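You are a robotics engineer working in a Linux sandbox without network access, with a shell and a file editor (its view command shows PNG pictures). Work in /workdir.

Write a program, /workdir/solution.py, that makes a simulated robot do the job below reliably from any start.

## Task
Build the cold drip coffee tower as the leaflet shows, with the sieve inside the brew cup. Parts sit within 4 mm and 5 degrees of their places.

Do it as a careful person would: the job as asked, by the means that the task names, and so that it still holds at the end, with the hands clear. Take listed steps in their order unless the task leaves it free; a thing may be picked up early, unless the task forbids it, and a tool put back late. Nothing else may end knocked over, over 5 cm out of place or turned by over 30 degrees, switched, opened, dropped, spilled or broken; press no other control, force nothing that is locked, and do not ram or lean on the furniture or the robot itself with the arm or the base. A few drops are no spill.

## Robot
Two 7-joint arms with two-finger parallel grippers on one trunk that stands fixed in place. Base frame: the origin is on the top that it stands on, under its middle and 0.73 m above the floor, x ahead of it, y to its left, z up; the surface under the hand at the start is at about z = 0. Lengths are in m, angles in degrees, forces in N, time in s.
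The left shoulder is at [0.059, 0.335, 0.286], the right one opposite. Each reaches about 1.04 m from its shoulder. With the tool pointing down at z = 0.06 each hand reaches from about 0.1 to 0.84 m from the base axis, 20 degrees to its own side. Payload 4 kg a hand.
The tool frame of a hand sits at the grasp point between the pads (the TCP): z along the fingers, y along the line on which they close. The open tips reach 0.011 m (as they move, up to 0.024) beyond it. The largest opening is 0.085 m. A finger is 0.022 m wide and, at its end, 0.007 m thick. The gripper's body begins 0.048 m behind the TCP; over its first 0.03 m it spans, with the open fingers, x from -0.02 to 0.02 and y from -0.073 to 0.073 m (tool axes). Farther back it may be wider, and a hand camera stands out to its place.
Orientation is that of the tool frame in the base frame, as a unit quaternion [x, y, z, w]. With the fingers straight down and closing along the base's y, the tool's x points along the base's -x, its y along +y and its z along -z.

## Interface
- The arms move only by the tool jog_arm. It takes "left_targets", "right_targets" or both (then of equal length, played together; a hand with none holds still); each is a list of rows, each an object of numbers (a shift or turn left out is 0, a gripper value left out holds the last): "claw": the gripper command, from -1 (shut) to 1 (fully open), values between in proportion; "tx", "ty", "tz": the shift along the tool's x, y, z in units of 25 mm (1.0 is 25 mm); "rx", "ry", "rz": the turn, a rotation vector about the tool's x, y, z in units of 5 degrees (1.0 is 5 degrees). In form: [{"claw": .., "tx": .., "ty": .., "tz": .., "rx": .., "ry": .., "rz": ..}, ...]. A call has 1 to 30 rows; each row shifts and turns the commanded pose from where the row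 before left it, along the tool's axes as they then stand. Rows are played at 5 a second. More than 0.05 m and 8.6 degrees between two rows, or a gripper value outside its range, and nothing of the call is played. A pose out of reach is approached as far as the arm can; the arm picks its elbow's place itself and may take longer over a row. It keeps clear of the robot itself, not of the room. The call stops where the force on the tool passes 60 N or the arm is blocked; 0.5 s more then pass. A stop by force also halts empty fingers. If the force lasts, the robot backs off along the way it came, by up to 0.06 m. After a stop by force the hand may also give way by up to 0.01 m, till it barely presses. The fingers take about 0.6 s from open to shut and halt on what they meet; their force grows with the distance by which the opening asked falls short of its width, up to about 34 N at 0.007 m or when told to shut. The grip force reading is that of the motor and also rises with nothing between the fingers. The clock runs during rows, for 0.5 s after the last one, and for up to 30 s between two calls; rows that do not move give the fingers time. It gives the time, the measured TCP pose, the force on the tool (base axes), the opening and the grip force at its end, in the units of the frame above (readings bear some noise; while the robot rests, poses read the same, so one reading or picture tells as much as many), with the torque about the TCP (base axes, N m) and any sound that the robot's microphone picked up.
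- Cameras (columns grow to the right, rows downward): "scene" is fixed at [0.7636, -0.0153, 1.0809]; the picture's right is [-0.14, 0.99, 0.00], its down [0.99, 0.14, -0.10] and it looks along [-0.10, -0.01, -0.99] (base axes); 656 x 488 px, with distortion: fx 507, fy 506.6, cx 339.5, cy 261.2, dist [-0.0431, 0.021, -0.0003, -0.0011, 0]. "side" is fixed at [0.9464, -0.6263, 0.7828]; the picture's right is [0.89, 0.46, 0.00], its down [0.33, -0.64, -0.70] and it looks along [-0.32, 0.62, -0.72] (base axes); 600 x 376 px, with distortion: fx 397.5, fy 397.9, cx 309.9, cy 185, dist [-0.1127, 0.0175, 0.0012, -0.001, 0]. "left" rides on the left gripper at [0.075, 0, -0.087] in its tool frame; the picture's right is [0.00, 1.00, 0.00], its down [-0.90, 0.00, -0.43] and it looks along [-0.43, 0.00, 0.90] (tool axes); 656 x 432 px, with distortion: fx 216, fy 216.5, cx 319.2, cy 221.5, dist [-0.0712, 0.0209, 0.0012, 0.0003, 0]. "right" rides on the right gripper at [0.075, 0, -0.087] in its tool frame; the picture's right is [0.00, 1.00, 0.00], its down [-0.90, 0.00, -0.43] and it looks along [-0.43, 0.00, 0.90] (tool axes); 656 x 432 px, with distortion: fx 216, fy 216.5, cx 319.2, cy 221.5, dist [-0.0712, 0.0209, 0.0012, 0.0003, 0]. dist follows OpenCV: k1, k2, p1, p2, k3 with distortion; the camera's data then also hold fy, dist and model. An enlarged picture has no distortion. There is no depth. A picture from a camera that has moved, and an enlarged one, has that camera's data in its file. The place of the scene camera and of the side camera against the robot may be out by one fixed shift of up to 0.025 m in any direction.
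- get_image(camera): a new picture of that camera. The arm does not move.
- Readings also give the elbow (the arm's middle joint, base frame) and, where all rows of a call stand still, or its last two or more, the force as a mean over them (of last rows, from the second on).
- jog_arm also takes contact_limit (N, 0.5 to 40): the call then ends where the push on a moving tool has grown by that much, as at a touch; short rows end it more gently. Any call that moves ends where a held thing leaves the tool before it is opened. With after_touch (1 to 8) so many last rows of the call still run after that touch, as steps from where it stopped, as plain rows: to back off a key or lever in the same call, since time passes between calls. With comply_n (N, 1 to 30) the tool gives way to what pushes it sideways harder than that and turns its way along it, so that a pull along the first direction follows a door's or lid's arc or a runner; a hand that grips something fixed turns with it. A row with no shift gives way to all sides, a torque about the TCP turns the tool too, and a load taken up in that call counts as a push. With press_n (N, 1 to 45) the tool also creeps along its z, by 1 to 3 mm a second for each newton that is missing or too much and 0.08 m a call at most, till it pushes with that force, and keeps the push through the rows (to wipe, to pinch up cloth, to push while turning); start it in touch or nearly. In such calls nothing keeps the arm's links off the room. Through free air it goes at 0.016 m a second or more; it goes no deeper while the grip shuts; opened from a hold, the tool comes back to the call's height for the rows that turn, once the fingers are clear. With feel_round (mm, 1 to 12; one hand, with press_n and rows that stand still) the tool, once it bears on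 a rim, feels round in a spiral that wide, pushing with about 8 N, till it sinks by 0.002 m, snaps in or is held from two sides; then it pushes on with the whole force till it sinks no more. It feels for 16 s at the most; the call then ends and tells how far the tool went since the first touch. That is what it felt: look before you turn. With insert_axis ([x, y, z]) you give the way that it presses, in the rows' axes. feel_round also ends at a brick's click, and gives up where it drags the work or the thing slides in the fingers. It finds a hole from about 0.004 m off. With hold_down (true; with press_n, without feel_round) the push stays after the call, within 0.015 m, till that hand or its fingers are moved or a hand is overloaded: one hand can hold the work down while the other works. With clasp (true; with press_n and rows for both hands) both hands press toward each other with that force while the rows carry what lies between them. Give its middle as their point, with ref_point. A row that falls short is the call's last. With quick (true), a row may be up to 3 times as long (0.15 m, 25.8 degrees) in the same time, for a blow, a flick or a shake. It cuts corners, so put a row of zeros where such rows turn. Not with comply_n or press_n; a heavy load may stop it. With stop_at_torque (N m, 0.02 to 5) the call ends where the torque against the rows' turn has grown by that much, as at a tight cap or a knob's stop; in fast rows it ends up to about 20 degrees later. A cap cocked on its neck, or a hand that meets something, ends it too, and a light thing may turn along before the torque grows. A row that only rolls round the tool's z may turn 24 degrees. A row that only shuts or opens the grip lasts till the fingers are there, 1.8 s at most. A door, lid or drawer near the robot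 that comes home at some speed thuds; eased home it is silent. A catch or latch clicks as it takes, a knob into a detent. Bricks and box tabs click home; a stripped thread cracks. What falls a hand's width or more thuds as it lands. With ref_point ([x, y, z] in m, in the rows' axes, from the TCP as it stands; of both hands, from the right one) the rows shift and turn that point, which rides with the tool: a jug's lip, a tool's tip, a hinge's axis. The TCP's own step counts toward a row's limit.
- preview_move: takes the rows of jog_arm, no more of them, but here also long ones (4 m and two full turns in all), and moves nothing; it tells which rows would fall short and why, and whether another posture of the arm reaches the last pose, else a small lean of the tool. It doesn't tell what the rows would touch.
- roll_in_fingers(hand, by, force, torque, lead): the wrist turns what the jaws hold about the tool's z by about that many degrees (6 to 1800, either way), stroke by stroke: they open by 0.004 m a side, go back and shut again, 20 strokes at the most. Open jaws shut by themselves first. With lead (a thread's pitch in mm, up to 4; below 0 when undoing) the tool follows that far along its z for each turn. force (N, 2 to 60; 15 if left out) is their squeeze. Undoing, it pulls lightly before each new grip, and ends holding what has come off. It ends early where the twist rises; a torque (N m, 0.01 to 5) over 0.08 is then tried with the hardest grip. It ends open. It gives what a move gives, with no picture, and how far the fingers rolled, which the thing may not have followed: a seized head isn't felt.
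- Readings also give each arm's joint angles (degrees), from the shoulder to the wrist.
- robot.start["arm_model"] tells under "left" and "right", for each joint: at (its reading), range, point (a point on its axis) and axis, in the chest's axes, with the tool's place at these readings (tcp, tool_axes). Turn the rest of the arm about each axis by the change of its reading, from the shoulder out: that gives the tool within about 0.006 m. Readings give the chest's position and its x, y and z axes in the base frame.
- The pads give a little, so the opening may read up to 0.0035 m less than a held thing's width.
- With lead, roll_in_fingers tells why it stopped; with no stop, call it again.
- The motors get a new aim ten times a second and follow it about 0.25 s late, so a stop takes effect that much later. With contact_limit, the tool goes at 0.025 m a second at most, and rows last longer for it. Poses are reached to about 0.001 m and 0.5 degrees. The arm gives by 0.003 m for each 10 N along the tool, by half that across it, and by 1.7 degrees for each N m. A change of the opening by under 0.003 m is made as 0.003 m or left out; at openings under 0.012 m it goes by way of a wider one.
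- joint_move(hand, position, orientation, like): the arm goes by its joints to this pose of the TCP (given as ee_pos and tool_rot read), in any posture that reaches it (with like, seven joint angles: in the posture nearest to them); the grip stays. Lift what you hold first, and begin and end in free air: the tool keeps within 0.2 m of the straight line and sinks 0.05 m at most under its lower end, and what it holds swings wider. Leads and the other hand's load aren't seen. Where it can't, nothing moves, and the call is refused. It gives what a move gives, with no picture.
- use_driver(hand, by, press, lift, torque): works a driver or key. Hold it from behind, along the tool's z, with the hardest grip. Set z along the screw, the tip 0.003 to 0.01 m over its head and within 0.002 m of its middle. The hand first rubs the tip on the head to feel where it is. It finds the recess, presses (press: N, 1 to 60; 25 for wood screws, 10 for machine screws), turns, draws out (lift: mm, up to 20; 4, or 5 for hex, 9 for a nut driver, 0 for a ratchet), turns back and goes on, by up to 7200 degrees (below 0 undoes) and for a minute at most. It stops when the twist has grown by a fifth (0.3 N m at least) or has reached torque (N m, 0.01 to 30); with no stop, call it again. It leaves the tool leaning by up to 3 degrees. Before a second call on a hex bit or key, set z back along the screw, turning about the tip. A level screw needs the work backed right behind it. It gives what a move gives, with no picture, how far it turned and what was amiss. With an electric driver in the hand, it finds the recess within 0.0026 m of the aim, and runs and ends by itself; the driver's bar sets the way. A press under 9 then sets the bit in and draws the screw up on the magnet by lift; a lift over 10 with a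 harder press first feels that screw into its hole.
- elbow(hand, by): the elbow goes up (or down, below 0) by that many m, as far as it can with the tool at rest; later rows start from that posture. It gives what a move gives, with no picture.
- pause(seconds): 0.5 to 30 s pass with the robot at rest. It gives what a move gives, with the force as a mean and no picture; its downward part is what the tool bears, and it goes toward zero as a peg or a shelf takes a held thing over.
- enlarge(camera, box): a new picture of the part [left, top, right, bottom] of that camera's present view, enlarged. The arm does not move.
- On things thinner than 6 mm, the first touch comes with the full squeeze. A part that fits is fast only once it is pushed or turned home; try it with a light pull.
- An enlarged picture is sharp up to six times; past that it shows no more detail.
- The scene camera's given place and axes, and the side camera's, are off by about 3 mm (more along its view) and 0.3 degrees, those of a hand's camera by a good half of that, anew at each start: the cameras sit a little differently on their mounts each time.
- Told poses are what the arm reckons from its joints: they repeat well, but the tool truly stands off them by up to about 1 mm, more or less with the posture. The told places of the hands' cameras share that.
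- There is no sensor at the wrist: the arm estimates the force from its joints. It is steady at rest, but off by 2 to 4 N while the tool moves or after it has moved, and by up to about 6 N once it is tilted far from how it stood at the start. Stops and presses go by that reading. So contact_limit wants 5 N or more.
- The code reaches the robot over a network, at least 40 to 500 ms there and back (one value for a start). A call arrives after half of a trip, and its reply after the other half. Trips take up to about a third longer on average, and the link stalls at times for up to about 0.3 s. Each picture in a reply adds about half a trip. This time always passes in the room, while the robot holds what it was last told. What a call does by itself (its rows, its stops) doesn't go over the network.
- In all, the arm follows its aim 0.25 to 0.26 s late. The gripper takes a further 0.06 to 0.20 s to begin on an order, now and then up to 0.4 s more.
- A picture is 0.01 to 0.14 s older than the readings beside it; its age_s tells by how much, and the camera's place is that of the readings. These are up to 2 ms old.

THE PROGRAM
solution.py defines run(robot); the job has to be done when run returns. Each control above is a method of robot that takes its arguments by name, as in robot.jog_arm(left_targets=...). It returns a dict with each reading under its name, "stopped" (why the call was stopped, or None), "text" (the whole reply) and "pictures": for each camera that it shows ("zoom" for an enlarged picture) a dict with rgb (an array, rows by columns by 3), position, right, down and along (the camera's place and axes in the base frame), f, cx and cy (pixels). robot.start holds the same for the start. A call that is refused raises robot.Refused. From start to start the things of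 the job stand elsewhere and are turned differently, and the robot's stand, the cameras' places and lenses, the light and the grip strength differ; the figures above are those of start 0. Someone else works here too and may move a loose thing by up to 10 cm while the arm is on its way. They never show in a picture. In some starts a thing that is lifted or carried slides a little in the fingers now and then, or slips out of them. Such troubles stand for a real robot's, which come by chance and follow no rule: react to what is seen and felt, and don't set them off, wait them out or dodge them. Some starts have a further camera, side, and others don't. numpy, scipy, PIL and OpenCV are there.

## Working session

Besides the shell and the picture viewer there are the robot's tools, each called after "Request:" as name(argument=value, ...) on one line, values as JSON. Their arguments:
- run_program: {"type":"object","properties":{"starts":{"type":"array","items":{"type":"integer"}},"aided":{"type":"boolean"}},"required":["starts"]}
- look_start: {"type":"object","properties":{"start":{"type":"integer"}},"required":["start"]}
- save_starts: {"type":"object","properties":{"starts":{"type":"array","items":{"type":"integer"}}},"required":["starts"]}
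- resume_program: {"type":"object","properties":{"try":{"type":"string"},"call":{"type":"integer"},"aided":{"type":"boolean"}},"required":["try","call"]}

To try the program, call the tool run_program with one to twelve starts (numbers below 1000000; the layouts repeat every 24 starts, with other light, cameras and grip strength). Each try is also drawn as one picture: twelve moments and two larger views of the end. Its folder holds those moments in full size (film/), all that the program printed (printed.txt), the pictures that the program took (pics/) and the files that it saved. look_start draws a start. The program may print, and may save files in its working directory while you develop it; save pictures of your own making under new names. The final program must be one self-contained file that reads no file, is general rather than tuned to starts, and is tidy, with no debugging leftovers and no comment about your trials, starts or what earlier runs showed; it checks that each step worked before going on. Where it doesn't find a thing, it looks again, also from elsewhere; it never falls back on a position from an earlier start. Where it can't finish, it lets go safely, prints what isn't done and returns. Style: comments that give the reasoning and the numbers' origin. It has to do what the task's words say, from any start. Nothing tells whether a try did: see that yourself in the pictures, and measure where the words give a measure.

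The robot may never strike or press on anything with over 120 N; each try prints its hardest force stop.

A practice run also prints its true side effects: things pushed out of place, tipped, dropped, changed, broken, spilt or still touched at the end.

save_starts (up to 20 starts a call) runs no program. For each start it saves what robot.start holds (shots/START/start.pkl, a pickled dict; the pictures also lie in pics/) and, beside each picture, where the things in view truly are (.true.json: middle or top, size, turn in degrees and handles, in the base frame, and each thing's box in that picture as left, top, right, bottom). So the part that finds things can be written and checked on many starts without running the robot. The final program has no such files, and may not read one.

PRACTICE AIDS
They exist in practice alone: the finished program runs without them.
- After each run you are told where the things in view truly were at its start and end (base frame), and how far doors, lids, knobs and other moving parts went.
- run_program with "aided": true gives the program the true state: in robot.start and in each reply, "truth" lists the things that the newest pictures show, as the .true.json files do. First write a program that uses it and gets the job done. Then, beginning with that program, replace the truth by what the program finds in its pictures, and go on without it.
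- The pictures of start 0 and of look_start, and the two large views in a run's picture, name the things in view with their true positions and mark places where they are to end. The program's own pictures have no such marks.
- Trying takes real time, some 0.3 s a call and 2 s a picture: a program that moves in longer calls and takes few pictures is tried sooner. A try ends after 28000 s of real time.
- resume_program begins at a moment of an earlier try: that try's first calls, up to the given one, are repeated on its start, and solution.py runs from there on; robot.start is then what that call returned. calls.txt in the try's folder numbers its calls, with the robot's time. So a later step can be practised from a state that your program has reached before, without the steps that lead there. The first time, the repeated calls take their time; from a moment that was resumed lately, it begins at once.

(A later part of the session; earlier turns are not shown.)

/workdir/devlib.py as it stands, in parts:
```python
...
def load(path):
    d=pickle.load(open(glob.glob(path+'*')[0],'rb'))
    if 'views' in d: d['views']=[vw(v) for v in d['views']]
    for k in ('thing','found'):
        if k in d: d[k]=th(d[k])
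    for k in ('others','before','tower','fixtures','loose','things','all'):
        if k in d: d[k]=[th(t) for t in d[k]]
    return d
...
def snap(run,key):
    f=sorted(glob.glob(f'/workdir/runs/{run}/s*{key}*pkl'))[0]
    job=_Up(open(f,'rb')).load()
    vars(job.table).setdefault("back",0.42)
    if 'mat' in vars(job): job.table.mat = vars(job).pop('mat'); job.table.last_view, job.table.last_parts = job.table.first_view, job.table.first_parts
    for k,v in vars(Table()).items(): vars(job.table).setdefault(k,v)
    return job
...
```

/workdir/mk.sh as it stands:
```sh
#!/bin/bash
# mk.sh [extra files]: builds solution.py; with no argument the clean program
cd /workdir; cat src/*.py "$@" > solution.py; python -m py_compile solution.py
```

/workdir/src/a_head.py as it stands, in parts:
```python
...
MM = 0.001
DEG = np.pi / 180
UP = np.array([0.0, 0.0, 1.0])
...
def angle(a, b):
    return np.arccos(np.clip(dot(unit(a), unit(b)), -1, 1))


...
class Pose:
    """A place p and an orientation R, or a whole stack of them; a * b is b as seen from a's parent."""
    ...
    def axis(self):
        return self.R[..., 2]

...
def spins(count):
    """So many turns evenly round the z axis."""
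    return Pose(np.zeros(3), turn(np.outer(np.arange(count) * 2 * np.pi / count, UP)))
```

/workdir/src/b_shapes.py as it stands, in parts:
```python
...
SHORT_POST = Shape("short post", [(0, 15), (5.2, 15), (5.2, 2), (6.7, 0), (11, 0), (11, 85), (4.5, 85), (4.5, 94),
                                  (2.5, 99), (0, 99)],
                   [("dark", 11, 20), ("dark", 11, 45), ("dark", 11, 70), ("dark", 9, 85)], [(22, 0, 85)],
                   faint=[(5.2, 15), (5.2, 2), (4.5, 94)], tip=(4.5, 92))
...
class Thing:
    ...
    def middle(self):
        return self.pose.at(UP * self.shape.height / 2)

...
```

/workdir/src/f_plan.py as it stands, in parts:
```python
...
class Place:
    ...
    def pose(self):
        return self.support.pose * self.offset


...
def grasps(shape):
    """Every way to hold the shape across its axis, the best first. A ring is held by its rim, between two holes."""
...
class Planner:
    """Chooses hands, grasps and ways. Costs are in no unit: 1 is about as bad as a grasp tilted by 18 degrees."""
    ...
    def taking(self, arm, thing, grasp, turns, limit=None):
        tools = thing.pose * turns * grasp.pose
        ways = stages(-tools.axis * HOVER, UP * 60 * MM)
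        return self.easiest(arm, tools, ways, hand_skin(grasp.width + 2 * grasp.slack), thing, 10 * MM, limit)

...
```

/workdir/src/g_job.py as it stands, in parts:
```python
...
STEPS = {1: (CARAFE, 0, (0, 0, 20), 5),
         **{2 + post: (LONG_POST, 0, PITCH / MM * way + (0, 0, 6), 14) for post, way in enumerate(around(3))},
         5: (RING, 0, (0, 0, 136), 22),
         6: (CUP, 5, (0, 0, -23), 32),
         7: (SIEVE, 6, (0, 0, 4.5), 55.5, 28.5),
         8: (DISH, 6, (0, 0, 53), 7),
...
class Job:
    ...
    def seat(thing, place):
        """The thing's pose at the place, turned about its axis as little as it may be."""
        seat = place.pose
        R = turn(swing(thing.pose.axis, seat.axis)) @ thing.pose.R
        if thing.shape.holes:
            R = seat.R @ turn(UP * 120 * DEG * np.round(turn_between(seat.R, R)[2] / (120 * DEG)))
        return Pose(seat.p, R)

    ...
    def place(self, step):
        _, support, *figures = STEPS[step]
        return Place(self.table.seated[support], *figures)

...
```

```bash
cd /workdir && sed -n 150,260p src/g_job.py && sed -n 565,625p src/g_job.py
```

```text
        table, step = self.table, self.steps_left()[0]
        place = self.place(step)
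        if STEPS[step][0] is not shape or shape not in table.lost or norm((table.lost[shape] - place.pose.p)[:2]) > 50 * MM:
            return False
        thing = Thing(shape, place.pose)
        for arm in self.arms:
            self.face(arm, thing.middle)
        try:
            self.check(min(self.arms, key=lambda arm: bool(arm.load)), thing, place)
        except Askew:
            return self.adopt(thing)  # to be taken out again
        except Lost:
            return False
        table.seated[step] = thing
        return True

    def adopt(self, thing):
        """A find counts as a loose part only once a hand has seen it from close by and from two sides."""
        self.table.loose.append(thing)
        if not self.verify(thing):
            self.table.loose.remove(thing)
        return thing in self.table.loose

    def outlooks(self, shape, views, whole):
        """Views, and places in them, to seek a part in: where the scene has changed, then all along the mat by hand."""
        table = self.table
        places = [*table.places(STRAY), *table.deck + 40 * MM * around(4), table.crown]
        table.changes = table.changes_in(whole)
        yield views, places
        table.changes = None
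        low, high = table.mat
        stations = [np.array([(low[0] + high[0]) / 2, y, table.level]) for y in np.linspace(low[1] + 0.05, high[1] - 0.05, 5)]
        for centre in sorted(stations, key=lambda centre: norm(centre - table.lost.get(shape, table.foot))):
            arm = self.free_arm(centre)
            self.go(arm, self.plan.vantage(arm, centre, centre + 0.42 * UP + 0.12 * around(8), np.zeros(8)), 25 * MM)
            yield [arm.look(centre + 0.3 * around(12))], [place for place in places if abs(place[1] - centre[1]) < 0.16]

    def seek(self, shape, views, whole):
        """Looks for a missing part, and follows up the best three matches of each outlook."""
        for outlook in self.outlooks(shape, views, whole):
            tried = []
            for thing, value in self.table.find(shape, *outlook, fallen=True):
                if value > LIKELY and len(tried) < 3 and not any(map(thing.matches, tried)):
                    tried.append(Thing(shape, thing.pose))
                    if self.adopt(thing):
                        return

    def audit(self):
        """Looks at the whole tower from either side, and strikes off the parts that are no longer in it."""
        table, views = self.table, []
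        skin = np.concatenate([thing.skin for thing in table.tower])
        centre = (skin.min(0) + skin.max(0)) / 2
        for arm in self.arms:
            if not arm.load:
                self.park(self.plan.other(arm))
                self.face(arm, centre)
                views.append(arm.look(skin))
        self.register(views, 0)
        fallen = []
        for thing in table.tower[:0:-1]:
            others = table.things(thing)
            if sum(len(view.marks([thing], others, 5)[0]) for view in views) < 40:  # the sieve, for one, is hidden
                continue
            # Shade takes the colour out of steel and china, so clear edges count by themselves.
            found, value = locate(views, thing, others, spans((2, 2, 0)), leeway(thing, (1, 1, 1), 1), count=1)
            if value < 0.55 and likeness(views, found, others) < SEATED:
                table.lose(thing)
                fallen.append(thing)
            elif thing.shape is RING:  # all that is under it is caged in by its posts
                break
        if any(thing.shape is RING for thing in fallen):
            table.fixtures += fallen  # they may still hang about there, so the hands keep off
            raise Hopeless("the tower has come apart")
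        if fallen:
            table.last_view = None  # it may have been taken after they fell
            raise Trouble("parts have come off the tower")

    # ---- taking

    def inspect(self, arm, thing, hover):
        """Measures the thing from two sides, ending at that pose of the tool. Tells how like its shape it looks."""
        table = self.table
        asides = hover.shifted(70 * MM * around(8) + 20 * MM * UP)
        eyes = (asides * arm.mount).p
        parallax = angle(eyes - thing.middle, (hover * arm.mount).p - thing.middle)
        hidden = [1 - in_sight(thing.skin, eye, [Hand(pose, arm.opening), *table.things(thing)]).mean()
                  for eye, pose in zip(eyes, asides)]
        costs = (np.maximum(arm.strain(asides) - 0.5, 0) * 2 + hidden - parallax
                 + np.maximum(1 - table.clearance(arm.cloud(asides, arm.skin)) / (25 * MM), 0) * 2)
        self.go(arm, asides[np.argmin(costs)])
        frame = thing.surroundings(20 * MM if thing.upright else 40 * MM)  # a lying part may be the other way round
        views = [arm.look(frame)]
        self.go(arm, hover)
        views.append(arm.look(frame))
        found = table.measure(views, thing)
        values = [likeness([view], found, table.things(thing), own=True) for view in views]
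        if min(values) < LIKELY or not table.has_room(found, thing):
            table.mirages.append(thing)
            raise Lost(thing, "is not where it was seen")
        thing.pose = found.pose
        return np.mean(values)

    def free_arm(self, point):
        """The arm on that side, unless it holds something. The other one is taken out of its way."""
        arm = min(self.arms, key=lambda arm: (bool(arm.load), -arm.side * point[1]))
        self.park(self.plan.other(arm))
        return arm

    def verify(self, thing):
        """Measures the thing from close by. Tells whether it is surely there."""
        arm = self.free_arm(thing.middle)
                self.set_aside(thing, Place(table.tower[0], (0, 0, 210), 29))
                self.survey()

    def steps_left(self):
        return [step for step in STEPS if step not in self.table.seated]

    def place(self, step):
        _, support, *figures = STEPS[step]
        return Place(self.table.seated[support], *figures)

    def next_step(self):
        step = self.steps_left()[0]
        if step <= 5 and self.failures < TRIES - 3:  # before the first ring roofs it in
            self.pick_up_reservoir()
        self.table.seat(step, self.bring(STEPS[step][0], self.place(step)))

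    def build(self):
        """Takes stock and does the next step, over and over; so after any trouble it goes on from what it finds."""
        upset = False
        for _ in range(len(STEPS) * TRIES):
            try:
                if not self.table.tower:
                    self.get_ready()
                self.survey()
                # The short posts stand loose on their pins, so the top ring is fetched only once all three are seen there.
                if upset or self.steps_left()[:1] in ([], [12]):
                    self.audit()
                if not self.steps_left():
                    return
                self.next_step()
                upset, self.failures, self.plan.barred = False, 0, []
            except self.setbacks as trouble:
                print(f"Trouble: {trouble}.")
                if isinstance(trouble, Lost):
                    self.table.lose(trouble.thing)
                upset, self.failures = isinstance(trouble, Upset), self.failures + 1
                if self.failures == TRIES or isinstance(trouble, Hopeless):
                    return
            self.plan.whim = 0.7 * np.clip(self.failures - 1, 0, 4)

    def lower(self, arm):
        """Lowers the held part right where it is, till something bears it."""
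        arm.feel(arm.pose.shifted(UP * (self.table.level - arm.load.skin[:, 2].min())), 4 * MM)
        self.let_go(arm, 4 * MM)

    def finish(self):
        """Lets go of what is still held, takes the hands clear and tells what is not done."""
        for action, arm in itertools.product((self.put_back, self.lower, self.park), self.arms):
            try:
                if self.table.tower and (arm.load or action == self.park):
                    action(arm)
            except self.setbacks as trouble:
                print(f"Trouble: {trouble}.")
        undone = [STEPS[step][0].name for step in self.steps_left()]
        print("Not in place: " + ", ".join(undone) + "." if undone else "The tower is built.")


def run(robot):
    job = Job(robot)
    try:
        job.build()
```

```bash
cd /workdir && python - <<'E'
import os,glob,collections,subprocess,time
g=collections.defaultdict(list)
for d in sorted(glob.glob('runs/0*_start*')):
    b=int(subprocess.check_output(['stat','-c','%W',d])); m=os.stat(d).st_mtime
    try: last=open(d+'/calls.txt').read().strip().split('\n')[-1].split()
    except: continue
    g[d[5:8]].append((b,m,last[0]))
for k,v in g.items():
    if len(v)>=1 and k>='040':
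        b=min(x[0] for x in v)
        print(k,len(v),time.strftime('%H:%M',time.gmtime(b)),'starts',[round((x[0]-b)/60) for x in v],'ends',[round((x[1]-b)/60) for x in v],[x[2] for x in v])
E
cat t84.py | head -80; grep -n "def grasps" -A62 src/*.py | cut -d- -f3- | head -90
```

```text
040 5 14:20 starts [0, 0, 0, 0, 0] ends [28, 25, 25, 25, 23] ['724', '729', '736', '740', '701']
041 6 14:49 starts [0, 0, 0, 0, 0, 0] ends [31, 31, 29, 30, 32, 31] ['730', '701', '700', '728', '708', '705']
042 6 15:22 starts [0, 0, 0, 0, 0, 0] ends [33, 32, 35, 35, 35, 53] ['720', '785', '826', '752', '636', '1153']
043 1 16:25 starts [0] ends [8] ['205']
044 1 17:38 starts [0] ends [16] ['450']
045 1 17:55 starts [0] ends [16] ['569']
046 1 18:17 starts [0] ends [14] ['581']
047 1 19:18 starts [0] ends [13] ['377']
048 4 19:32 starts [0, 0, 0, 0] ends [92, 43, 38, 64] ['1640', '948', '941', '1078']
049 1 21:09 starts [0] ends [15] ['556']
050 2 21:25 starts [0, 0] ends [29, 33] ['785', '813']
051 6 22:02 starts [1, 1, 0, 0, 0, 0] ends [30, 47, 30, 48, 29, 43] ['715', '1016', '715', '1064', '706', '858']
052 1 22:52 starts [0] ends [11] ['301']
054 2 23:52 starts [0, 0] ends [35, 34] ['986', '996']
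055 6 00:48 starts [0, 0, 0, 0, 0, 0] ends [29, 26, 24, 38, 23, 48] ['690', '750', '782', '1008', '681', '971']
056 6 02:03 starts [0, 0, 0, 0, 0, 0] ends [25, 29, 25, 27, 31, 25] ['641', '754', '718', '770', '762', '745']
057 6 03:22 starts [0, 0, 0, 0, 0, 0] ends [32, 27, 30, 29, 31, 29] ['774', '746', '788', '787', '759', '716']
058 6 04:02 starts [0, 0, 0, 0, 0, 0] ends [29, 28, 22, 27, 22, 25] ['747', '875', '697', '824', '689', '748']
059 6 04:33 starts [0, 0, 0, 0, 0, 0] ends [52, 26, 27, 64, 27, 27] ['1357', '702', '747', '927', '731', '743']
from devlib import *
run='059_start329'
job=snap('048_start281','ready'); T=job.table; job.plan=Planner(T,job.arms)
for step in range(1,12):
    t=[t for t in T.loose if t.shape is STEPS[step][0]]; t=sorted(t,key=lambda t:t.middle[1])[0]; t.pose=job.place(step).pose; T.seat(step,t)
posts=[T.seated.pop(s) for s in (9,10,11)]
def V(n,nm):
    v=zoom(run,n,blank(nm)); return v
if sys.argv[1]=='audit':
    for a,b in ((525,None),(857,None)):
        fs=[n for n in range(a,a+6) if os.path.exists(f'runs/{run}/pics/{n}_zoom.json')]
    hs=[V(525,'left'),V([n for n in range(526,533) if os.path.exists(f'runs/{run}/pics/{n}_zoom.json')][0],'right')]
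    for h in hs: h.camera.mat=job.arms[0].camera.mat
    job.register(hs,0)
    for p in posts:
        f,v=locate(hs,p,T.things(),spans((2,2,0)),leeway(p,(1,1,1),1),count=1); print(desc(p),'%.2f %.2f'%(v,likeness(hs,f,T.things())))
    sys.exit()
T.seated[9],T.seated[10]=posts[:2]
out=[]
for n,m,guess in ((575,None,(0.50,0.095)),(593,None,(0.49,0.08)),(617,None,(0.485,0.07)),(689,None,(0.48,0.07)),(747,None,(0.47,0.06)),(804,None,(0.46,0.04)),(874,None,(0.45,0.02))):
    v=V(n,'left'); v.camera.mat=job.arms[0].camera.mat
    r=T.find(SHORT_POST,[v],[np.r_[guess,T.level]],fallen=True); x=r[0][0]
    print(n,(x.middle*1000).round(),x.pose.axis.round(2),'%.2f'%r[0][1],'d %.0f'%(norm((x.middle-T.foot)[:2])*1000),flush=True); out.append((x.pose.p,x.pose.R))
pickle.dump(out,open('p329.pkl','wb'))
src/f_plan.py:40:def grasps(shape):
    """Every way to hold the shape across its axis, the best first. A ring is held by its rim, between two holes."""
    found = []
    for rank, (width, z0, z1) in enumerate(shape.grips):
        heights = z1 + np.r_[np.arange(12, -18, -1.5), np.arange(-18, (z0 - z1) / MM, -12)] * MM
        mounts = [Pose(np.zeros(3))]
        tilts = [0] + [sign * tilt for tilt in (8, 15, 22, 30, 45, 60, 75, 90, 105, 120, 135) for sign in (1, -1)]
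        if shape.holes:
            rim = Pose(around(6)[1] * (shape.radius - width / 2), turn(-30 * DEG * UP))
            mounts, tilts = [rim, rim * spins(2)[1]], [0]
        for tilt, lying in itertools.product(tilts, (False, True)):
            R, options, kept = turn((0, tilt * DEG, 0)) @ DOWN, [], []
            offs = np.array((0, 4, 7, 10, 13) if abs(tilt) > 20 else (0,)) * MM  # of the pad's middle from the axis
            if lying:  # on a thin part that lies on the mat, the corner of the pad has to stay 3 mm over the mat
                corner = np.abs(R[0]) @ (11, 0, 15) * MM
                offs = [corner - max(width / 2 - 3 * MM, 3 * MM)] if abs(tilt) >= 30 and width < 30 * MM else []
            for height, off in itertools.product(heights, offs):
                pose = Pose((np.sign(tilt) * off, 0, height) - R[:, 2] * (fingertip(width) - 15 * MM), R)
                contact, shallow = covered(pose, width, z0, z1), shape.deeper - covered(pose, width, z0 - shape.deeper, z0)
                if contact >= 3.5 * MM and shape.gap((mounts[0] * pose).at(hand_skin(width + 6 * MM))).min() >= 2 * MM:
                    options.append((abs(tilt) / 18 + 5 * (1 - contact / min(z1 - z0, 28 * MM)) + off / (10 * MM)
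                                    + shallow / (4 * MM) + (z1 - height) / (60 * MM) + 3 * rank, pose))
            for cost, pose in sorted(options, key=lambda option: option[0]):
                if all(norm(pose.p - other) > (1 + min(abs(tilt) / 8, 3) + cost / 3 * bool(tilt)) * MM for other in kept):
                    kept.append(pose.p)
                    found += [Grasp(mount * pose, width, slack * MM, cost + extra)
                              for mount in mounts for slack, extra in ((8, 0), (4, 1.5))]
    return sorted(found, key=lambda grasp: grasp.cost)


def stages(*ways):
    """No shift, and each of these shifts by quarters, so that a corner of the hand does not sweep past a ring unnoticed."""
    return [np.zeros(3)] + [way * share for way in ways for share in (0.25, 0.5, 0.75, 1)]


def pushed(thing, obstacles, starts, ways):
    """For each start of a fingertip: the thing's twists on the mat, stride by stride, as the tip goes 0.13 m along its way.

    Points of the plane are complex numbers here, and the fingertip and the obstacles are discs. The thing gives way to
    them by the least move that it can. Where it jams, its twist is NaN.
    """
    outline, starts, ways = (points @ (1, 1j, 0) for points in (thing.silhouette - thing.middle, starts - thing.middle, ways))
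    radii = np.array([FINGER] + [obstacle.shape.radius for obstacle in obstacles])
    discs = np.tile([0j] + [(obstacle.middle - thing.middle) @ (1, 1j, 0) for obstacle in obstacles], (len(starts), 1))
    each, shift, spin, twists = np.arange(len(starts)), 0 * starts, np.zeros(len(starts)), []
    for travel in np.arange(STRIDE, 0.135, STRIDE):
        discs[:, 0] = starts + ways * travel
        for _ in range(8):  # the deepest overlap is undone, over and over
            levers = np.outer(np.exp(1j * spin), outline)
            offs = (levers + shift[:, None])[..., None] - discs[:, None]
            point, disc = np.divmod((radii - np.abs(offs)).reshape(len(each), -1).argmax(1), len(radii))
            off = offs[each, point, disc]
            depth, normal = np.maximum(radii[disc] - np.abs(off), 0), off / np.abs(off)
            lever = np.imag(levers[each, point].conj() * normal)
            force = depth / (1 + lever ** 2 / outline.var())
            shift, spin = shift + force * normal, spin + force * lever / outline.var()
        twists.append(np.c_[shift.real, shift.imag, np.zeros((len(each), 3)), np.where(depth < MM, spin, np.nan)])
    return np.swapaxes(twists, 0, 1)


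class Planner:
    """Chooses hands, grasps and ways. Costs are in no unit: 1 is about as bad as a grasp tilted by 18 degrees."""
```

```bash
cd /workdir && ls runs | cut -c1-3 | sort | uniq -c | awk '$1>6'; sed -n '/^class Planner/,$p' src/f_plan.py | sed -n 1,175p
```

```text
     12 016
class Planner:
    """Chooses hands, grasps and ways. Costs are in no unit: 1 is about as bad as a grasp tilted by 18 degrees."""

    def __init__(self, table, arms):
        self.table, self.arms = table, arms
        self.random = np.random.default_rng(0)
        self.whim = 0.0  # grows with each failure, so that the same choice is not made again
        self.barred = []  # poses of the tool on the way to which the hand has met something, in the present step

    def other(self, arm):
        return self.arms[1 - self.arms.index(arm)]

    def easiest(self, arm, tools, ways, skin, thing, ample, limit):
        """The cost and index of the best of the tool poses, each of which must also be good when shifted by the ways.

        With no limit to the cost, a choice made earlier is being checked; it may then use up the margins that it left.
        """
        least, bearable, limit = (0, 1.25, np.inf) if limit is None else (1.5 * MM, 1, limit)
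        ways = np.array([np.broadcast_to(way, tools.p.shape) for way in ways])
        strains = np.max([arm.strain(tools.shifted(way)) for way in ways], 0)
        costs = 3 * strains ** 2 + 0.1 * np.abs(arm.posture(tools)[3]) + self.whim * self.random.random(len(strains))
        for pose in self.barred:
            costs[(norm(tools.p - pose.p) < 20 * MM) & (norm(turn_between(pose.R, tools.R)) < 25 * DEG)] = np.inf
        order = np.argsort(costs)
        order = order[(strains[order] <= bearable) & (costs[order] < limit)]
        order = order[tools[order].at(skin)[..., 2].min(-1) > self.table.level + least]
        if len(order):  # a sample of the points rules most of them out quickly
            order = order[self.table.clearance(tools[order].at(skin[::11]), [thing]) > least]
        best = None
        for index in order:
            if costs[index] >= limit - 0.1:
                break
            gap = self.table.clearance(arm.cloud(tools[index].shifted(ways[:, index]), skin), [thing]).min()
            cost = costs[index] + 3 * max(0, 1 - gap / ample) ** 2
            if gap > least and cost < limit:
                limit, best = cost, index
        return (np.inf, None) if best is None else (limit, best)

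    def taking(self, arm, thing, grasp, turns, limit=None):
        tools = thing.pose * turns * grasp.pose
        ways = stages(-tools.axis * HOVER, UP * 60 * MM)
        return self.easiest(arm, tools, ways, hand_skin(grasp.width + 2 * grasp.slack), thing, 10 * MM, limit)

    def setting(self, arm, thing, held, width, place, limit=None):
        """The cost and the tool's pose for letting go there, with the tool at the pose held in the part's frame."""
        tools = place.pose.shifted(UP * place.drop) * spins(thing.shape.turns) * held
        ways = stages(-tools.axis * HOVER, UP * (place.entry - place.drop + ARRIVAL))
        skin = np.r_[hand_skin(width), hand_skin(width + 2 * place.release)]
        cost, index = self.easiest(arm, tools, ways, skin, thing, 4 * MM, limit)
        return cost, None if index is None else tools[index]

    def choose(self, things, place):
        """The arm, the thing, the grasp and its turn that suit both the taking and the setting down; None if none do."""
        best, limit = None, np.inf
        turns = spins(things[0].shape.turns)
        for grasp in grasps(things[0].shape):
            if grasp.cost > limit - 0.3:
                break
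            for arm, thing in itertools.product(self.arms, things):
                beyond = max(arm.side * (self.table.foot - thing.middle)[1], 0)  # the arm would lie across the tower
                cost = grasp.cost + 0.5 * beyond + 30 * beyond ** 2 + 0.3 + self.whim * self.random.random()
                taking, index = self.taking(arm, thing, grasp, turns, limit - cost)
                if index is not None:
                    cost += taking
                    cost += self.setting(arm, thing, grasp.pose, grasp.width, place, limit - cost)[0]
                    if cost < limit:
                        limit, best = cost, (arm, thing, grasp, turns[index:index + 1])
        return best

    def pushes(self, thing):
        """Pushes on the thing from all round: the cost of where each leaves it, and the fingertip's start and shift."""
        table, outline, lines = self.table, thing.silhouette, []
        for heading, aside in itertools.product(frame_on(UP, thing.pose.axis) @ spins(16).R, np.arange(-6, 7) * 12 * MM):
            along, across, _ = Pose(thing.middle, heading).local(outline).T
            met = along[np.abs(across - aside) < FINGER / 2]
            if len(met):
                lines.append((thing.middle + heading @ (met.min() - FINGER - 6 * MM, aside, 0), heading[:, 0]))
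        # The base and the fixtures turn it aside, unless it lies over them. It must keep off what could be pushed along.
        fixed = [other for other in (table.tower[0], *table.fixtures)
                 if -4 * MM < norm((outline - other.middle)[:, :2]).min() - other.shape.radius < 0.13]
        least = min(table.clearance(thing.skin, [thing, *fixed]), MM)
        for (start, way), track in zip(lines, pushed(thing, fixed, *np.swapaxes(lines, 0, 1))):
            for strides in range(6, len(track) + 1, 3):
                twist = track[strides - 1]
                if np.isnan(track[:strides]).any() or norm(twist - track[strides - 4]) < 2 * MM:  # jammed, or left behind
                    break
                there = thing.twisted(twist, thing.middle)
                if table.clearance(there.skin, [thing, *fixed]) < least:
                    break
                cramped = max(30 * MM - table.clearance(there.skin, [thing]), 0)
                # The more it turns, the less sure it is where it ends.
                cost = 40 * table.awkwardness(there.middle) + 100 * cramped + abs(twist[5]) + 2 / strides
                yield cost + self.whim * self.random.random(), start, way * STRIDE * strides

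    def shoving(self, thing):
        """The arm, and two poses between which its shut fingers push the thing into the open; None if there is no way."""
        skin, best, limit = hand_skin(0), None, np.inf
        tips = skin[skin[:, 2] > fingertip(0) - MM]
        leans = turn(np.concatenate([lean * DEG * around(12) for lean in (10, 25, 40, 55)]))
        for cost, start, push in sorted(self.pushes(thing), key=lambda option: option[0]):
            if cost >= limit:
                break
            R = (leans[:, None] @ frame_on(UP, push) @ spins(4).R @ DOWN).reshape(-1, 3, 3)
            tools = Pose(start - R[..., 2] * fingertip(0), R)
            tools = tools.shifted(np.outer(self.table.level + 1.6 * MM - tools.at(tips)[..., 2].min(1), UP))
            tools = tools[thing.gap(tools.at(skin)).min(1) > 2 * MM]
            ways = [share * push - back * tools.axis for share in (0, 0.5, 1) for back in (0, HOVER)]
            for arm in self.arms if len(tools.p) else ():
                effort, index = self.easiest(arm, tools, ways, skin, thing, 10 * MM, limit - cost)
                if index is not None:
                    limit, best = cost + effort, (arm, tools[index], tools[index].shifted(push))
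        return best

    def way_out(self, arm):
        """Poses that take a part just gripped clear: a lift or, where a ring overhangs it, a pull out from under that."""
        def cost(stops):
            legs = [arm.line(a, b, 8 * MM)[1:] for a, b in zip([arm.pose, *stops], stops)]
            gap = self.table.clearance(np.concatenate([arm.cloud(leg, arm.skin) for leg in legs]), [arm.load]).min()
            return norm(stops[1].p - arm.pose.p) - 30 * min(gap, 6 * MM) + max(arm.strain(stops[1]) - 1, 0)

        offs = (arm.load.skin - self.table.foot) * (1, 1, 0)
        roofed = any(part.shape is RING and part.middle[2] > arm.load.middle[2] + 20 * MM for part in self.table.tower)
        if not roofed or norm(offs).min() > RING.radius + 6 * MM:
            return [arm.pose.shifted(UP * 35 * MM)]  # out of the deepest fixture, which is 30 mm
        pulls = [way * (RING.radius + 15 * MM - np.min(offs @ way)) for way in around(24)]
        lifts = [arm.pose.shifted(UP * lift * MM) for lift in (12, 24, 35)]
        return min(([lift, lift.shifted(pull)] for lift in lifts for pull in pulls if norm(pull) < 0.15), key=cost)

    def route(self, arm, goal):
        """Poses to pass on the way to the goal: up, across and down, with a way round at either end if need be."""
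        start, skin, without, hand = arm.pose, arm.skin, [arm.load], self.other(arm).hand
        low, high = sorted((start, goal), key=lambda pose: pose.p[2])
        options = []
        for level in low.p[2] + np.arange(0, 0.36, 0.02):
            top = max(level, high.p[2])
            options.append([low.raised_to(level), high.raised_to(top)])
            if level < top - 0.03:
                vias = [*high.shifted(0.17 * around(8)), *Pose(low.p + 0.12 * around(8), low.R).shifted(UP * (top - low.p[2]))]
                options += [[low.raised_to(level), via.raised_to(level), via, high] for via in vias]
        if low is goal:
            options = [stops[::-1] for stops in options]
        # What slips out of a low hand falls less far, so height costs as well as length.
        costs = [norm(np.diff([pose.p for pose in (start, *stops, goal)], axis=0)).sum() + 0.03 * len(stops)
                 + 0.5 * min(pose.p[2] for pose in stops) for stops in options]
        bearable = max(1.3, arm.strain(start) + 0.05, arm.strain(goal) + 0.05)
        ample = 22 * MM if arm.load else 35 * MM
        at_start = self.table.clearance(arm.cloud(start, skin), without)
        best, limit = None, np.inf
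        for index in np.argsort(costs):
            if costs[index] >= limit:
                break
            stops = options[index] + [goal]
            up, *across, down = [arm.line(a, b, 25 * MM) for a, b in zip([start, *stops], stops)]
            if max(arm.strain(leg).max() for leg in (*across, down)) > bearable:
                continue
            clouds = np.concatenate([arm.cloud(leg, skin) for leg in across])
            gap = min(self.table.clearance(clouds, without, hand).min(), clouds[..., 2].min() - self.table.level)
            cost = costs[index] + 20 * max(0, ample - gap)
            if gap > 4 * MM and cost < limit and self.table.clearance(arm.cloud(down, skin), without).min() > 1 * MM:
                # A tight way up is the last resort, but it is the only way for a part that is still in its hole.
                cost += self.table.clearance(arm.cloud(up, skin), without).min() < min(3 * MM, at_start - 0.5 * MM)
                if cost < limit:
                    best, limit = stops, cost
        if best is None:
            raise Trouble(f"the {arm.name} arm has no clear way to {np.round(goal.p, 3)}")
        return best

    def vantage(self, arm, centre, eyes, costs):
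        """The easiest tool pose that puts the camera at one of the eyes, each with a cost of its own, facing centre."""
        ahead, across = arm.mount.axis, arm.mount.R[:, 0]
        sights = [frame_on(ahead + aside * across).T for aside in (0, -0.5, 0.5)]
        rolls = spins(12).R
        R = np.array([frame_on(centre - eye) @ rolls @ sight for eye in eyes for sight in sights]).reshape(-1, 3, 3)
        tools = Pose(np.repeat(eyes, 36, 0) - R @ arm.mount.p, R)
        strains = arm.strain(tools)
```

```bash
cd /workdir && cat t83.py | head -50; grep -n "SHORT_POST =" -A3 src/*.py; sed -n '/def bring/,/def pick_up_reservoir/p' src/g_job.py
```

```text
from devlib import *
run='059_start326'
job=snap('030_start134','ready'); T=job.table; job.plan=Planner(T,job.arms); T.seated=T.seated or dict(enumerate(vars(T).pop('tower')))
for step in range(1,12):
    t=[t for t in T.loose if t.shape is STEPS[step][0]]; t=t[-1] if step==5 and t[-1].middle[1]>0 else t[0]; t.pose=job.place(step).pose; T.seat(step,t)
post=[t for t in T.tower if t.shape is SHORT_POST and t.middle[1]>0.1][0]; T.lose(post); T.last_view=None; T.changes=None
cam=blank('scene'); vs=[zoom(run,n,cam) for n in range(587,596) if os.path.exists(f'runs/{run}/pics/{n}_zoom.json') and json.load(open(f'runs/{run}/pics/{n}_zoom.json'))['position'][2]>0.8]
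print(len(vs)); cam.mat=find_mat(vs[-1])[0]; vs=vs[:-1]
v=best_view(vs,T.foot); f,val=locate_together([v],T.tower,(),spans((30,30,0)),spans((2,2,0)),count=3)
cam.offset=T.tower[0].middle-f[0].middle; print('offset',cam.offset,val, 'crown',T.crown)
r=T.find(SHORT_POST,vs,[T.crown],fallen=True); x=r[0][0]; print(desc(x),r[0][1])
hs=[zoom(run,n,blank(nm)) for n,nm in((585,'left'),(586,'right'))]
for h in hs: h.camera.mat=cam.mat
job.register(hs,0); m=T.measure(hs,x); print('measured',desc(m),m.middle,m.pose.axis,[likeness([h],m,T.things(),own=True) for h in hs],T.has_room(m))
sheet([overlay(v,[x],T.things(),1)]+[overlay(h,[m],T.things(),1) for h in hs],3)
T.loose.append(m); c=job.plan.choose([m],job.place(job.steps_left()[0])); print(c and (c[0].name,angle(c[2].pose.axis,-UP)/DEG,c[2].cost))

if not c:
    out=[]; job.take=lambda ch,sp: out.append(ch) or ch[0]; job.set_down=lambda *a:None; job.goal=lambda *a:None
    print('aside',job.set_aside(m,job.place(job.steps_left()[0])), out and (out[0][0].name,angle(out[0][2].pose.axis,-UP)/DEG,out[0][2].cost))
T.loose.remove(m); hs=[zoom(run,n,blank(nm)) for n,nm in((618,'left'),(586,'right'))]
for h in hs: h.camera.mat=cam.mat
job.register(hs,0); f,v=locate(hs,post,T.things(),spans((2,2,0)),leeway(post,(1,1,1),1),count=1); print('audit of the empty pin',v,likeness(hs,f,T.things()))
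src/b_shapes.py:130:SHORT_POST = Shape("short post", [(0, 15), (5.2, 15), (5.2, 2), (6.7, 0), (11, 0), (11, 85), (4.5, 85), (4.5, 94),
src/b_shapes.py-131-                                  (2.5, 99), (0, 99)],
src/b_shapes.py-132-                   [("dark", 11, 20), ("dark", 11, 45), ("dark", 11, 70), ("dark", 9, 85)], [(22, 0, 85)],
src/b_shapes.py-133-                   faint=[(5.2, 15), (5.2, 2), (4.5, 94)], tip=(4.5, 92))
    def bring(self, shape, place):
        """Brings a part of that shape to the place. If no one grasp suits both ends, it only makes it ready for that."""
        arm = self.holder()
        if arm and (arm.load.shape is not shape or self.failures % 3 == 0):
            self.put_back(arm)
        if not self.holder():
            things = [thing for thing in self.table.loose if thing.shape is shape]
            self.searches = 0 if things else self.searches + 1
            if not things:
                raise (Trouble if self.searches < SEARCHES else Hopeless)(f"no {shape.name} is found")
            choice = self.plan.choose(things, place)
            if not choice:
                if not self.verify(things[0]):
                    raise Lost(things[0], "is not where it was seen")
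                choice = self.plan.choose(things, place)
            if not choice:
                # The neighbours are left where they are till a push has been given its chance.
                if not self.set_aside(things[0], place) and not (self.failures > 1 and self.make_room(things[0])):
                    self.shove(things[0])
                raise Trouble(f"the {shape.name} could not be taken as it lay")
            arm = self.take(choice, place)
        thing = arm.load
        self.put(arm, place)
        return thing

    def pick_up_reservoir(self):
```

```bash
cd /workdir; for d in runs/016_*; do echo $d $(stat -c '%w | %y' $d | cut -c12-19,49-58) $(tail -1 $d/calls.txt | cut -c1-40); done; sed -n '/def set_aside/,/def shove/p' src/g_job.py
cat > t85.py <<'E'
from devlib import *
import time
job=snap('048_start281','ready'); T=job.table; job.plan=Planner(T,job.arms)
for step in range(1,11):
    t=[t for t in T.loose if t.shape is STEPS[step][0]]; t=sorted(t,key=lambda t:t.middle[1])[0]; t.pose=job.place(step).pose; T.seat(step,t)
post=[t for t in T.loose if t.shape is SHORT_POST][0]
print([(f.shape.name,(f.middle*1000).round()) for f in T.fixtures+T.loose],T.foot)
for p,R in pickle.load(open('p329.pkl','rb'))[:4]:
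    post.pose=Pose(p,R); t0=time.time()
    turns=spins(SHORT_POST.turns); ok=[]
    for g in grasps(SHORT_POST):
        for arm in job.arms:
            c,i=job.plan.taking(arm,post,g,turns,30)
            if i is not None: ok.append((round(c+g.cost,1),arm.name,round(angle(g.pose.axis,-UP)/DEG),(g.pose.p*1000).round(1)))
        if len(ok)>2: break
    print((post.middle*1000).round(),post.pose.axis.round(2),len(grasps(SHORT_POST)),ok[:3],'%.0fs'%(time.time()-t0),flush=True)
E
timeout 60 python t85.py
```

```text
runs/016_start0 01:30:04 01:30:05. 21 45.2 s jog_arm
runs/016_start10 01:30:04 01:30:04.
runs/016_start11 01:30:04 01:30:05. 531 1237.4 s enlarge
runs/016_start12 01:30:04 01:30:05. 590 1317.9 s jog_arm
runs/016_start13 01:30:04 01:30:05. 634 1328.5 s jog_arm
runs/016_start14 01:30:04 01:30:04.
runs/016_start15 01:30:04 01:30:04.
runs/016_start16 01:30:04 01:30:04.
runs/016_start5 01:30:04 01:30:05. 640 1317.4 s jog_arm
runs/016_start6 01:30:04 01:30:29. 646 1272.1 s jog_arm
runs/016_start8 01:30:04 01:30:05. 581 1211.4 s jog_arm
runs/016_start9 01:30:04 01:30:04.
    def set_aside(self, thing, onward=None, shun=None):
        """Sets the thing on a free spot from which it can be taken to the onward place. Tells whether there was a way."""
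        pose = thing.pose
        # It is to stand, or else to lie with its top toward the robot.
        axes = [UP] * int(thing.shape.stands) + [thing.shape.lying(way) for way in around(8)[[4, 3, 5, 2, 6]]]
        if thing.shape is SIEVE:  # too low to be stood up from the side, but its disc rights it from a lean of 45 degrees
            axes[1:] = unit(UP + around(8))
        for spot in filter(None, (self.free_spot(thing, axis, shun) for axis in axes)):
            thing.pose = settled = Pose(spot.pose.p).raised_to(self.table.level) if spot.pose.axis[2] > 0.5 else spot.pose
            suits = not onward or self.plan.choose([thing], onward)
            thing.pose = pose
            choice = suits and self.plan.choose([thing], spot)
            if choice:
                arm = self.take(choice, spot)
                self.set_down(arm, self.goal(arm, spot))
                thing.pose = settled
                return True
        return False

    def make_room(self, thing):
        """Sets aside the closest of the loose parts that hem the thing in. Tells whether it has."""
        gaps = {other: other.gap(thing.skin).min() for other in self.table.loose if other is not thing}
        return any(self.set_aside(other, shun=thing) for other in sorted(gaps, key=gaps.get) if gaps[other] < 45 * MM)

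    def shove(self, thing):
[('bars', array([ 523., -345.,   13.])), ('bars', array([522., 294.,  13.])), ('rack', array([ 695., -330.,   16.])), ('rack', array([ 695., -389.,   16.])), ('rack', array([ 695., -271.,   16.])), ('peg', array([695., 281.,  16.])), ('peg', array([695., 341.,  16.])), ('peg', array([695., 222.,  16.])), ('block', array([704.,  25.,  24.])), ('stand', array([482., 138.,  17.])), ('ring', array([522., 294.,  13.])), ('reservoir', array([482., 138.,  61.])), ('lid', array([724.,  86.,  18.])), ('short post', array([695., 341.,  58.])), ('rod', array([704.,  25.,  57.]))] [ 0.5504 -0.0248  0.0212]
[509. 111.  20.] [ 0.75  0.66 -0.  ] 996 [(np.float64(11.2), 'left', 75, array([18.3,  0. , 94.9])), (np.float64(13.1), 'left', 75, array([-18.3,   0. ,  94.9])), (np.float64(11.2), 'left', 75, array([18.9,  0. , 94.9]))] 7s
[485.  82.  20.] [-0.87 -0.49 -0.  ] 996 [] 9s
[489.  67.  20.] [-0.92 -0.4  -0.  ] 996 [] 8s
[471.  66.  20.] [-0.9  -0.44  0.  ] 996 [] 9stail: cannot open 'runs/016_start10/calls.txt' for reading: No such file or directory
tail: cannot open 'runs/016_start14/calls.txt' for reading: No such file or directory
tail: cannot open 'runs/016_start15/calls.txt' for reading: No such file or directory
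tail: cannot open 'runs/016_start16/calls.txt' for reading: No such file or directory
tail: cannot open 'runs/016_start9/calls.txt' for reading: No such file or directory
```

```bash
cd /workdir && cp -r src old/src_060pre && python - <<'E'
p='src/f_plan.py'; s=open(p).read()
a="""            if lying:  # on a thin part that lies on the mat, the corner of the pad has to stay 3 mm over the mat
                corner = np.abs(R[0]) @ (11, 0, 15) * MM
                offs = [corner - max(width / 2 - 3 * MM, 3 * MM)] if abs(tilt) >= 30 and width < 30 * MM else []
"""
b="""            if lying:  # on a thin part that lies on the mat, the corner of the pad has to stay 3 mm over the mat
                # Just 3 mm past the axis it holds less surely, but leaves the hand room to lean away from a ring.
                corner, past = np.abs(R[0]) @ (11, 0, 15) * MM, max(width / 2 - 3 * MM, 3 * MM) if lying == 1 else 3 * MM
                offs = [corner - past] if abs(tilt) >= 30 and width < 30 * MM else []
"""
assert a in s; s=s.replace(a,b).replace("itertools.product(tilts, (False, True))","itertools.product(tilts, (0, 1, 2))"); open(p,'w').write(s)
E
grep -n "def covered" -A10 src/f_plan.py; head -12 devlib.py; grep -n "turns" src/b_shapes.py; ./mk.sh; timeout 70 python t85.py
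```

```text
32:def covered(pose, width, z0, z1):
33-    """How much of a stretch of a part's axis lies between the pads, with the tool at that pose in the part's frame."""
34-    x, _, z = pose.local(np.outer(np.arange(z0 + 0.25 * MM, z1, 0.5 * MM), UP)).T
35-    # The pad's working face is 18 mm wide and reaches from 2 to 30 mm behind the tip.
36-    return np.sum((np.abs(x) < 9 * MM) & (np.abs(fingertip(width) - 16 * MM - z) < 14 * MM)) * 0.5 * MM
37-
38-
39-@functools.cache
40-def grasps(shape):
41-    """Every way to hold the shape across its axis, the best first. A ring is held by its rim, between two holes."""
42-    found = []
import pickle,glob,json,sys,time,os
for f in sorted(glob.glob('/workdir/src/*.py')): exec(compile(open(f).read(),f,'exec'))
from PIL import Image,ImageDraw
np.set_printoptions(precision=4,suppress=True,linewidth=200)
def overlay(view,things,others=(),up=1,gamma=0.7,label='',sp=5):
    im=cv2.resize((view.rgb**gamma*255).astype(np.uint8),None,fx=up,fy=up,interpolation=cv2.INTER_CUBIC)
    if things:
        pts,tg=view.marks(things,others,sp); px=view.project(pts)
        m,_,w=view.misses(pts,tg,things[0].middle,2.5)
        for p,cc in zip(px,w):
            cv2.circle(im,tuple(np.round(((p+0.5)*up-0.5)*16).astype(int)),int(12*up**0.5),(0,0,255) if cc>0.4 else (255,0,0),-1,cv2.LINE_AA,4)
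    cv2.putText(im,label,(3,14),0,0.5,(255,255,0),1)
26:        self.turns = 3 if holes else 48  # how many ways round its axis it may be taken or set
[('bars', array([ 523., -345.,   13.])), ('bars', array([522., 294.,  13.])), ('rack', array([ 695., -330.,   16.])), ('rack', array([ 695., -389.,   16.])), ('rack', array([ 695., -271.,   16.])), ('peg', array([695., 281.,  16.])), ('peg', array([695., 341.,  16.])), ('peg', array([695., 222.,  16.])), ('block', array([704.,  25.,  24.])), ('stand', array([482., 138.,  17.])), ('ring', array([522., 294.,  13.])), ('reservoir', array([482., 138.,  61.])), ('lid', array([724.,  86.,  18.])), ('short post', array([695., 341.,  58.])), ('rod', array([704.,  25.,  57.]))] [ 0.5504 -0.0248  0.0212]
[509. 111.  20.] [ 0.75  0.66 -0.  ] 1028 [(np.float64(11.2), 'left', 75, array([18.3,  0. , 94.9])), (np.float64(13.1), 'left', 75, array([-18.3,   0. ,  94.9])), (np.float64(11.2), 'left', 75, array([18.9,  0. , 94.9]))] 6s
[485.  82.  20.] [-0.87 -0.49 -0.  ] 1028 [] 10s
[489.  67.  20.] [-0.92 -0.4  -0.  ] 1028 [] 10s
[471.  66.  20.] [-0.9  -0.44  0.  ] 1028 [] 9s
```

```bash
cd /workdir && sed -i 's/^print(\[(f.shape.name.*/T.loose[:]=[t for t in T.loose if t.shape is not RESERVOIR]/' t85.py && sed 's/\[:4\]:/[4:]:/' t85.py > t86.py && (timeout 50 python t85.py > t85.txt & timeout 50 python t86.py > t86.txt; wait); cat t85.txt t86.txt
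```

```text
[509. 111.  20.] [ 0.75  0.66 -0.  ] 1028 [(np.float64(10.5), 'left', 75, array([18.3,  0. , 94.9])), (np.float64(12.5), 'left', 75, array([-18.3,   0. ,  94.9])), (np.float64(13.4), 'left', 45, array([16.5,  0. , 96. ]))] 7s
[485.  82.  20.] [-0.87 -0.49 -0.  ] 1028 [] 13s
[489.  67.  20.] [-0.92 -0.4  -0.  ] 1028 [] 10s
[471.  66.  20.] [-0.9  -0.44  0.  ] 1028 [] 11s
[463.  45.  20.] [-0.9  -0.43 -0.  ] 1028 [] 13s
[454.  19.  20.] [-0.81 -0.59  0.  ] 1028 [] 10s
[447. -13.  20.] [-0.51 -0.86 -0.  ] 1028 [] 9s
```

```bash
cd /workdir && cp old/src_060pre/f_plan.py src/f_plan.py && sed -n '/def survey/,/def dropped_in/p' src/g_job.py && sed -n '/def check/,/^    def put/p' src/g_job.py | head -50; sed -n '/def face/,/^$/p' src/g_job.py; sed -n '/def lose/,/^$/p' src/e_table.py; grep -l "parts have come off" runs/05*/printed.txt runs/04*/printed.txt; grep -c . /dev/null; grep -H "slipped\|left the\|fell" runs/05[5-9]*/printed.txt | grep -i "short\|ring" | head -20
```

```text
    def survey(self):
        """Checks the tower and the loose parts from above, and searches for any part that is missing."""
        table = self.table
        for arm in self.arms:
            self.park(arm)
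        views, whole = self.scene_views(STRAY), self.scene.look(camera_pose(self.scene.lens))
        for thing in table.confirm(views, [thing for thing in table.loose if all(arm.load is not thing for arm in self.arms)]):
            table.lose(thing)
        view = best_view(views, table.tower[0].middle)
        if agreement([view], table.tower, table.loose) < LIKELY:
            moved = spun([view], search([view], table.tower, (), spans((110, 110, 0))), ())
            if agreement([view], moved, table.loose) > LIKELY:
                table.move_tower(moved, True)
        for shape in table.missing():
            if not self.dropped_in(shape):
                self.seek(shape, views, whole)
        if not table.missing():
            table.remember(whole)

    def dropped_in(self, shape):
    def check_neighbours(self, arm, thing):
        near = [other for other in self.table.loose if other is not thing and norm(other.middle - thing.middle) < 0.19]
        if near and self.failures < 3:
            for other in self.table.confirm([arm.look(np.concatenate([other.surroundings(15 * MM) for other in near]))], near):
                raise Lost(other, "has been moved")

    def take(self, choice, place):
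        """Grips the chosen part and lifts it clear. The choice is made anew where a closer look speaks against it."""
        for _ in range(3):
            arm, thing, grasp, spin = choice
            self.park(self.plan.other(arm))
            arm.grip(grasp.width + 2 * grasp.slack)
            planned = (thing.pose * spin * grasp.pose)[0]
            self.inspect(arm, thing, planned.shifted(-planned.axis * HOVER))
            self.check_neighbours(arm, thing)
            tool = (thing.pose * spin * grasp.pose)[0]
            if norm(turn_between(tool.R, planned.R)) < 10 * DEG and self.plan.taking(arm, thing, grasp, spin)[1] is not None:
                break
            choice = self.plan.choose([thing], place)
            if choice is None:
                raise Trouble(f"there is no way to take the {thing.shape.name}")
        else:
            raise Trouble(f"the {thing.shape.name} looks different each time")
        back = tool.shifted(-tool.axis * HOVER)
        if norm(back.p - arm.pose.p) > 5 * MM:
            arm.move(back)
        arm.move(tool.shifted(-tool.axis * 50 * MM), 15 * MM, 0.8 * MM)
        view = arm.look(thing.surroundings(10 * MM))
        if locate([view], thing, self.table.things(thing), spans((2, 2, 0)), spans((1, 1, 1)), count=1)[1] < LIKELY:
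            arm.move(back, 15 * MM)
            raise Lost(thing, "has just been moved")
        if arm.feel(tool, 4.5 * MM) > 3 * MM:
            arm.move(back, 15 * MM)
            self.plan.barred.append(tool)
            raise Upset(f"the hand met something on its way to the {thing.shape.name}")
        arm.move(tool, within=1 * MM)
        arm.grip(0)
        if abs(arm.opening - grasp.width) > 4.5 * MM:
            arm.grip(grasp.width + 2 * grasp.slack)
            arm.move(back, 15 * MM)
            self.table.mirages.append(thing)
            raise Lost(thing, "was not between the fingers")
        self.origin = arm.pinched(thing).pose
        arm.load, arm.in_hand, arm.held_width = thing, arm.pose.inverse() * self.origin, arm.opening
        for stop in self.plan.way_out(arm):
            arm.move(stop, 7 * MM)
        return arm

    # ---- setting down

    def face(self, arm, centre):
        """Goes to where the hand's camera looks across at that point of the tower from the arm's own side."""
        eyes = self.plan.side_eyes(arm, centre + UP * 50 * MM)
        self.go(arm, self.plan.vantage(arm, centre, eyes, 8 * eyes[:, 2]), 25 * MM)

    def lose(self, thing):
        self.seated = {step: part for step, part in self.seated.items() if part is not thing}
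        self.loose = [part for part in self.loose if part is not thing]
        self.lost[thing.shape] = thing.middle

runs/055_start283/printed.txt
runs/048_start281/printed.txt
0
runs/055_start283/printed.txt:Trouble: the ring slipped out of the fingers.
runs/056_start310/printed.txt:Trouble: the short post slipped out of the fingers.
runs/057_start309/printed.txt:Trouble: the ring slipped out of the fingers.
runs/059_start328/printed.txt:Trouble: the ring slipped out of the fingers.
runs/059_start329/printed.txt:Trouble: the short post slipped out of the fingers.
runs/059_start330/printed.txt:Trouble: the short post slipped out of the fingers.
```

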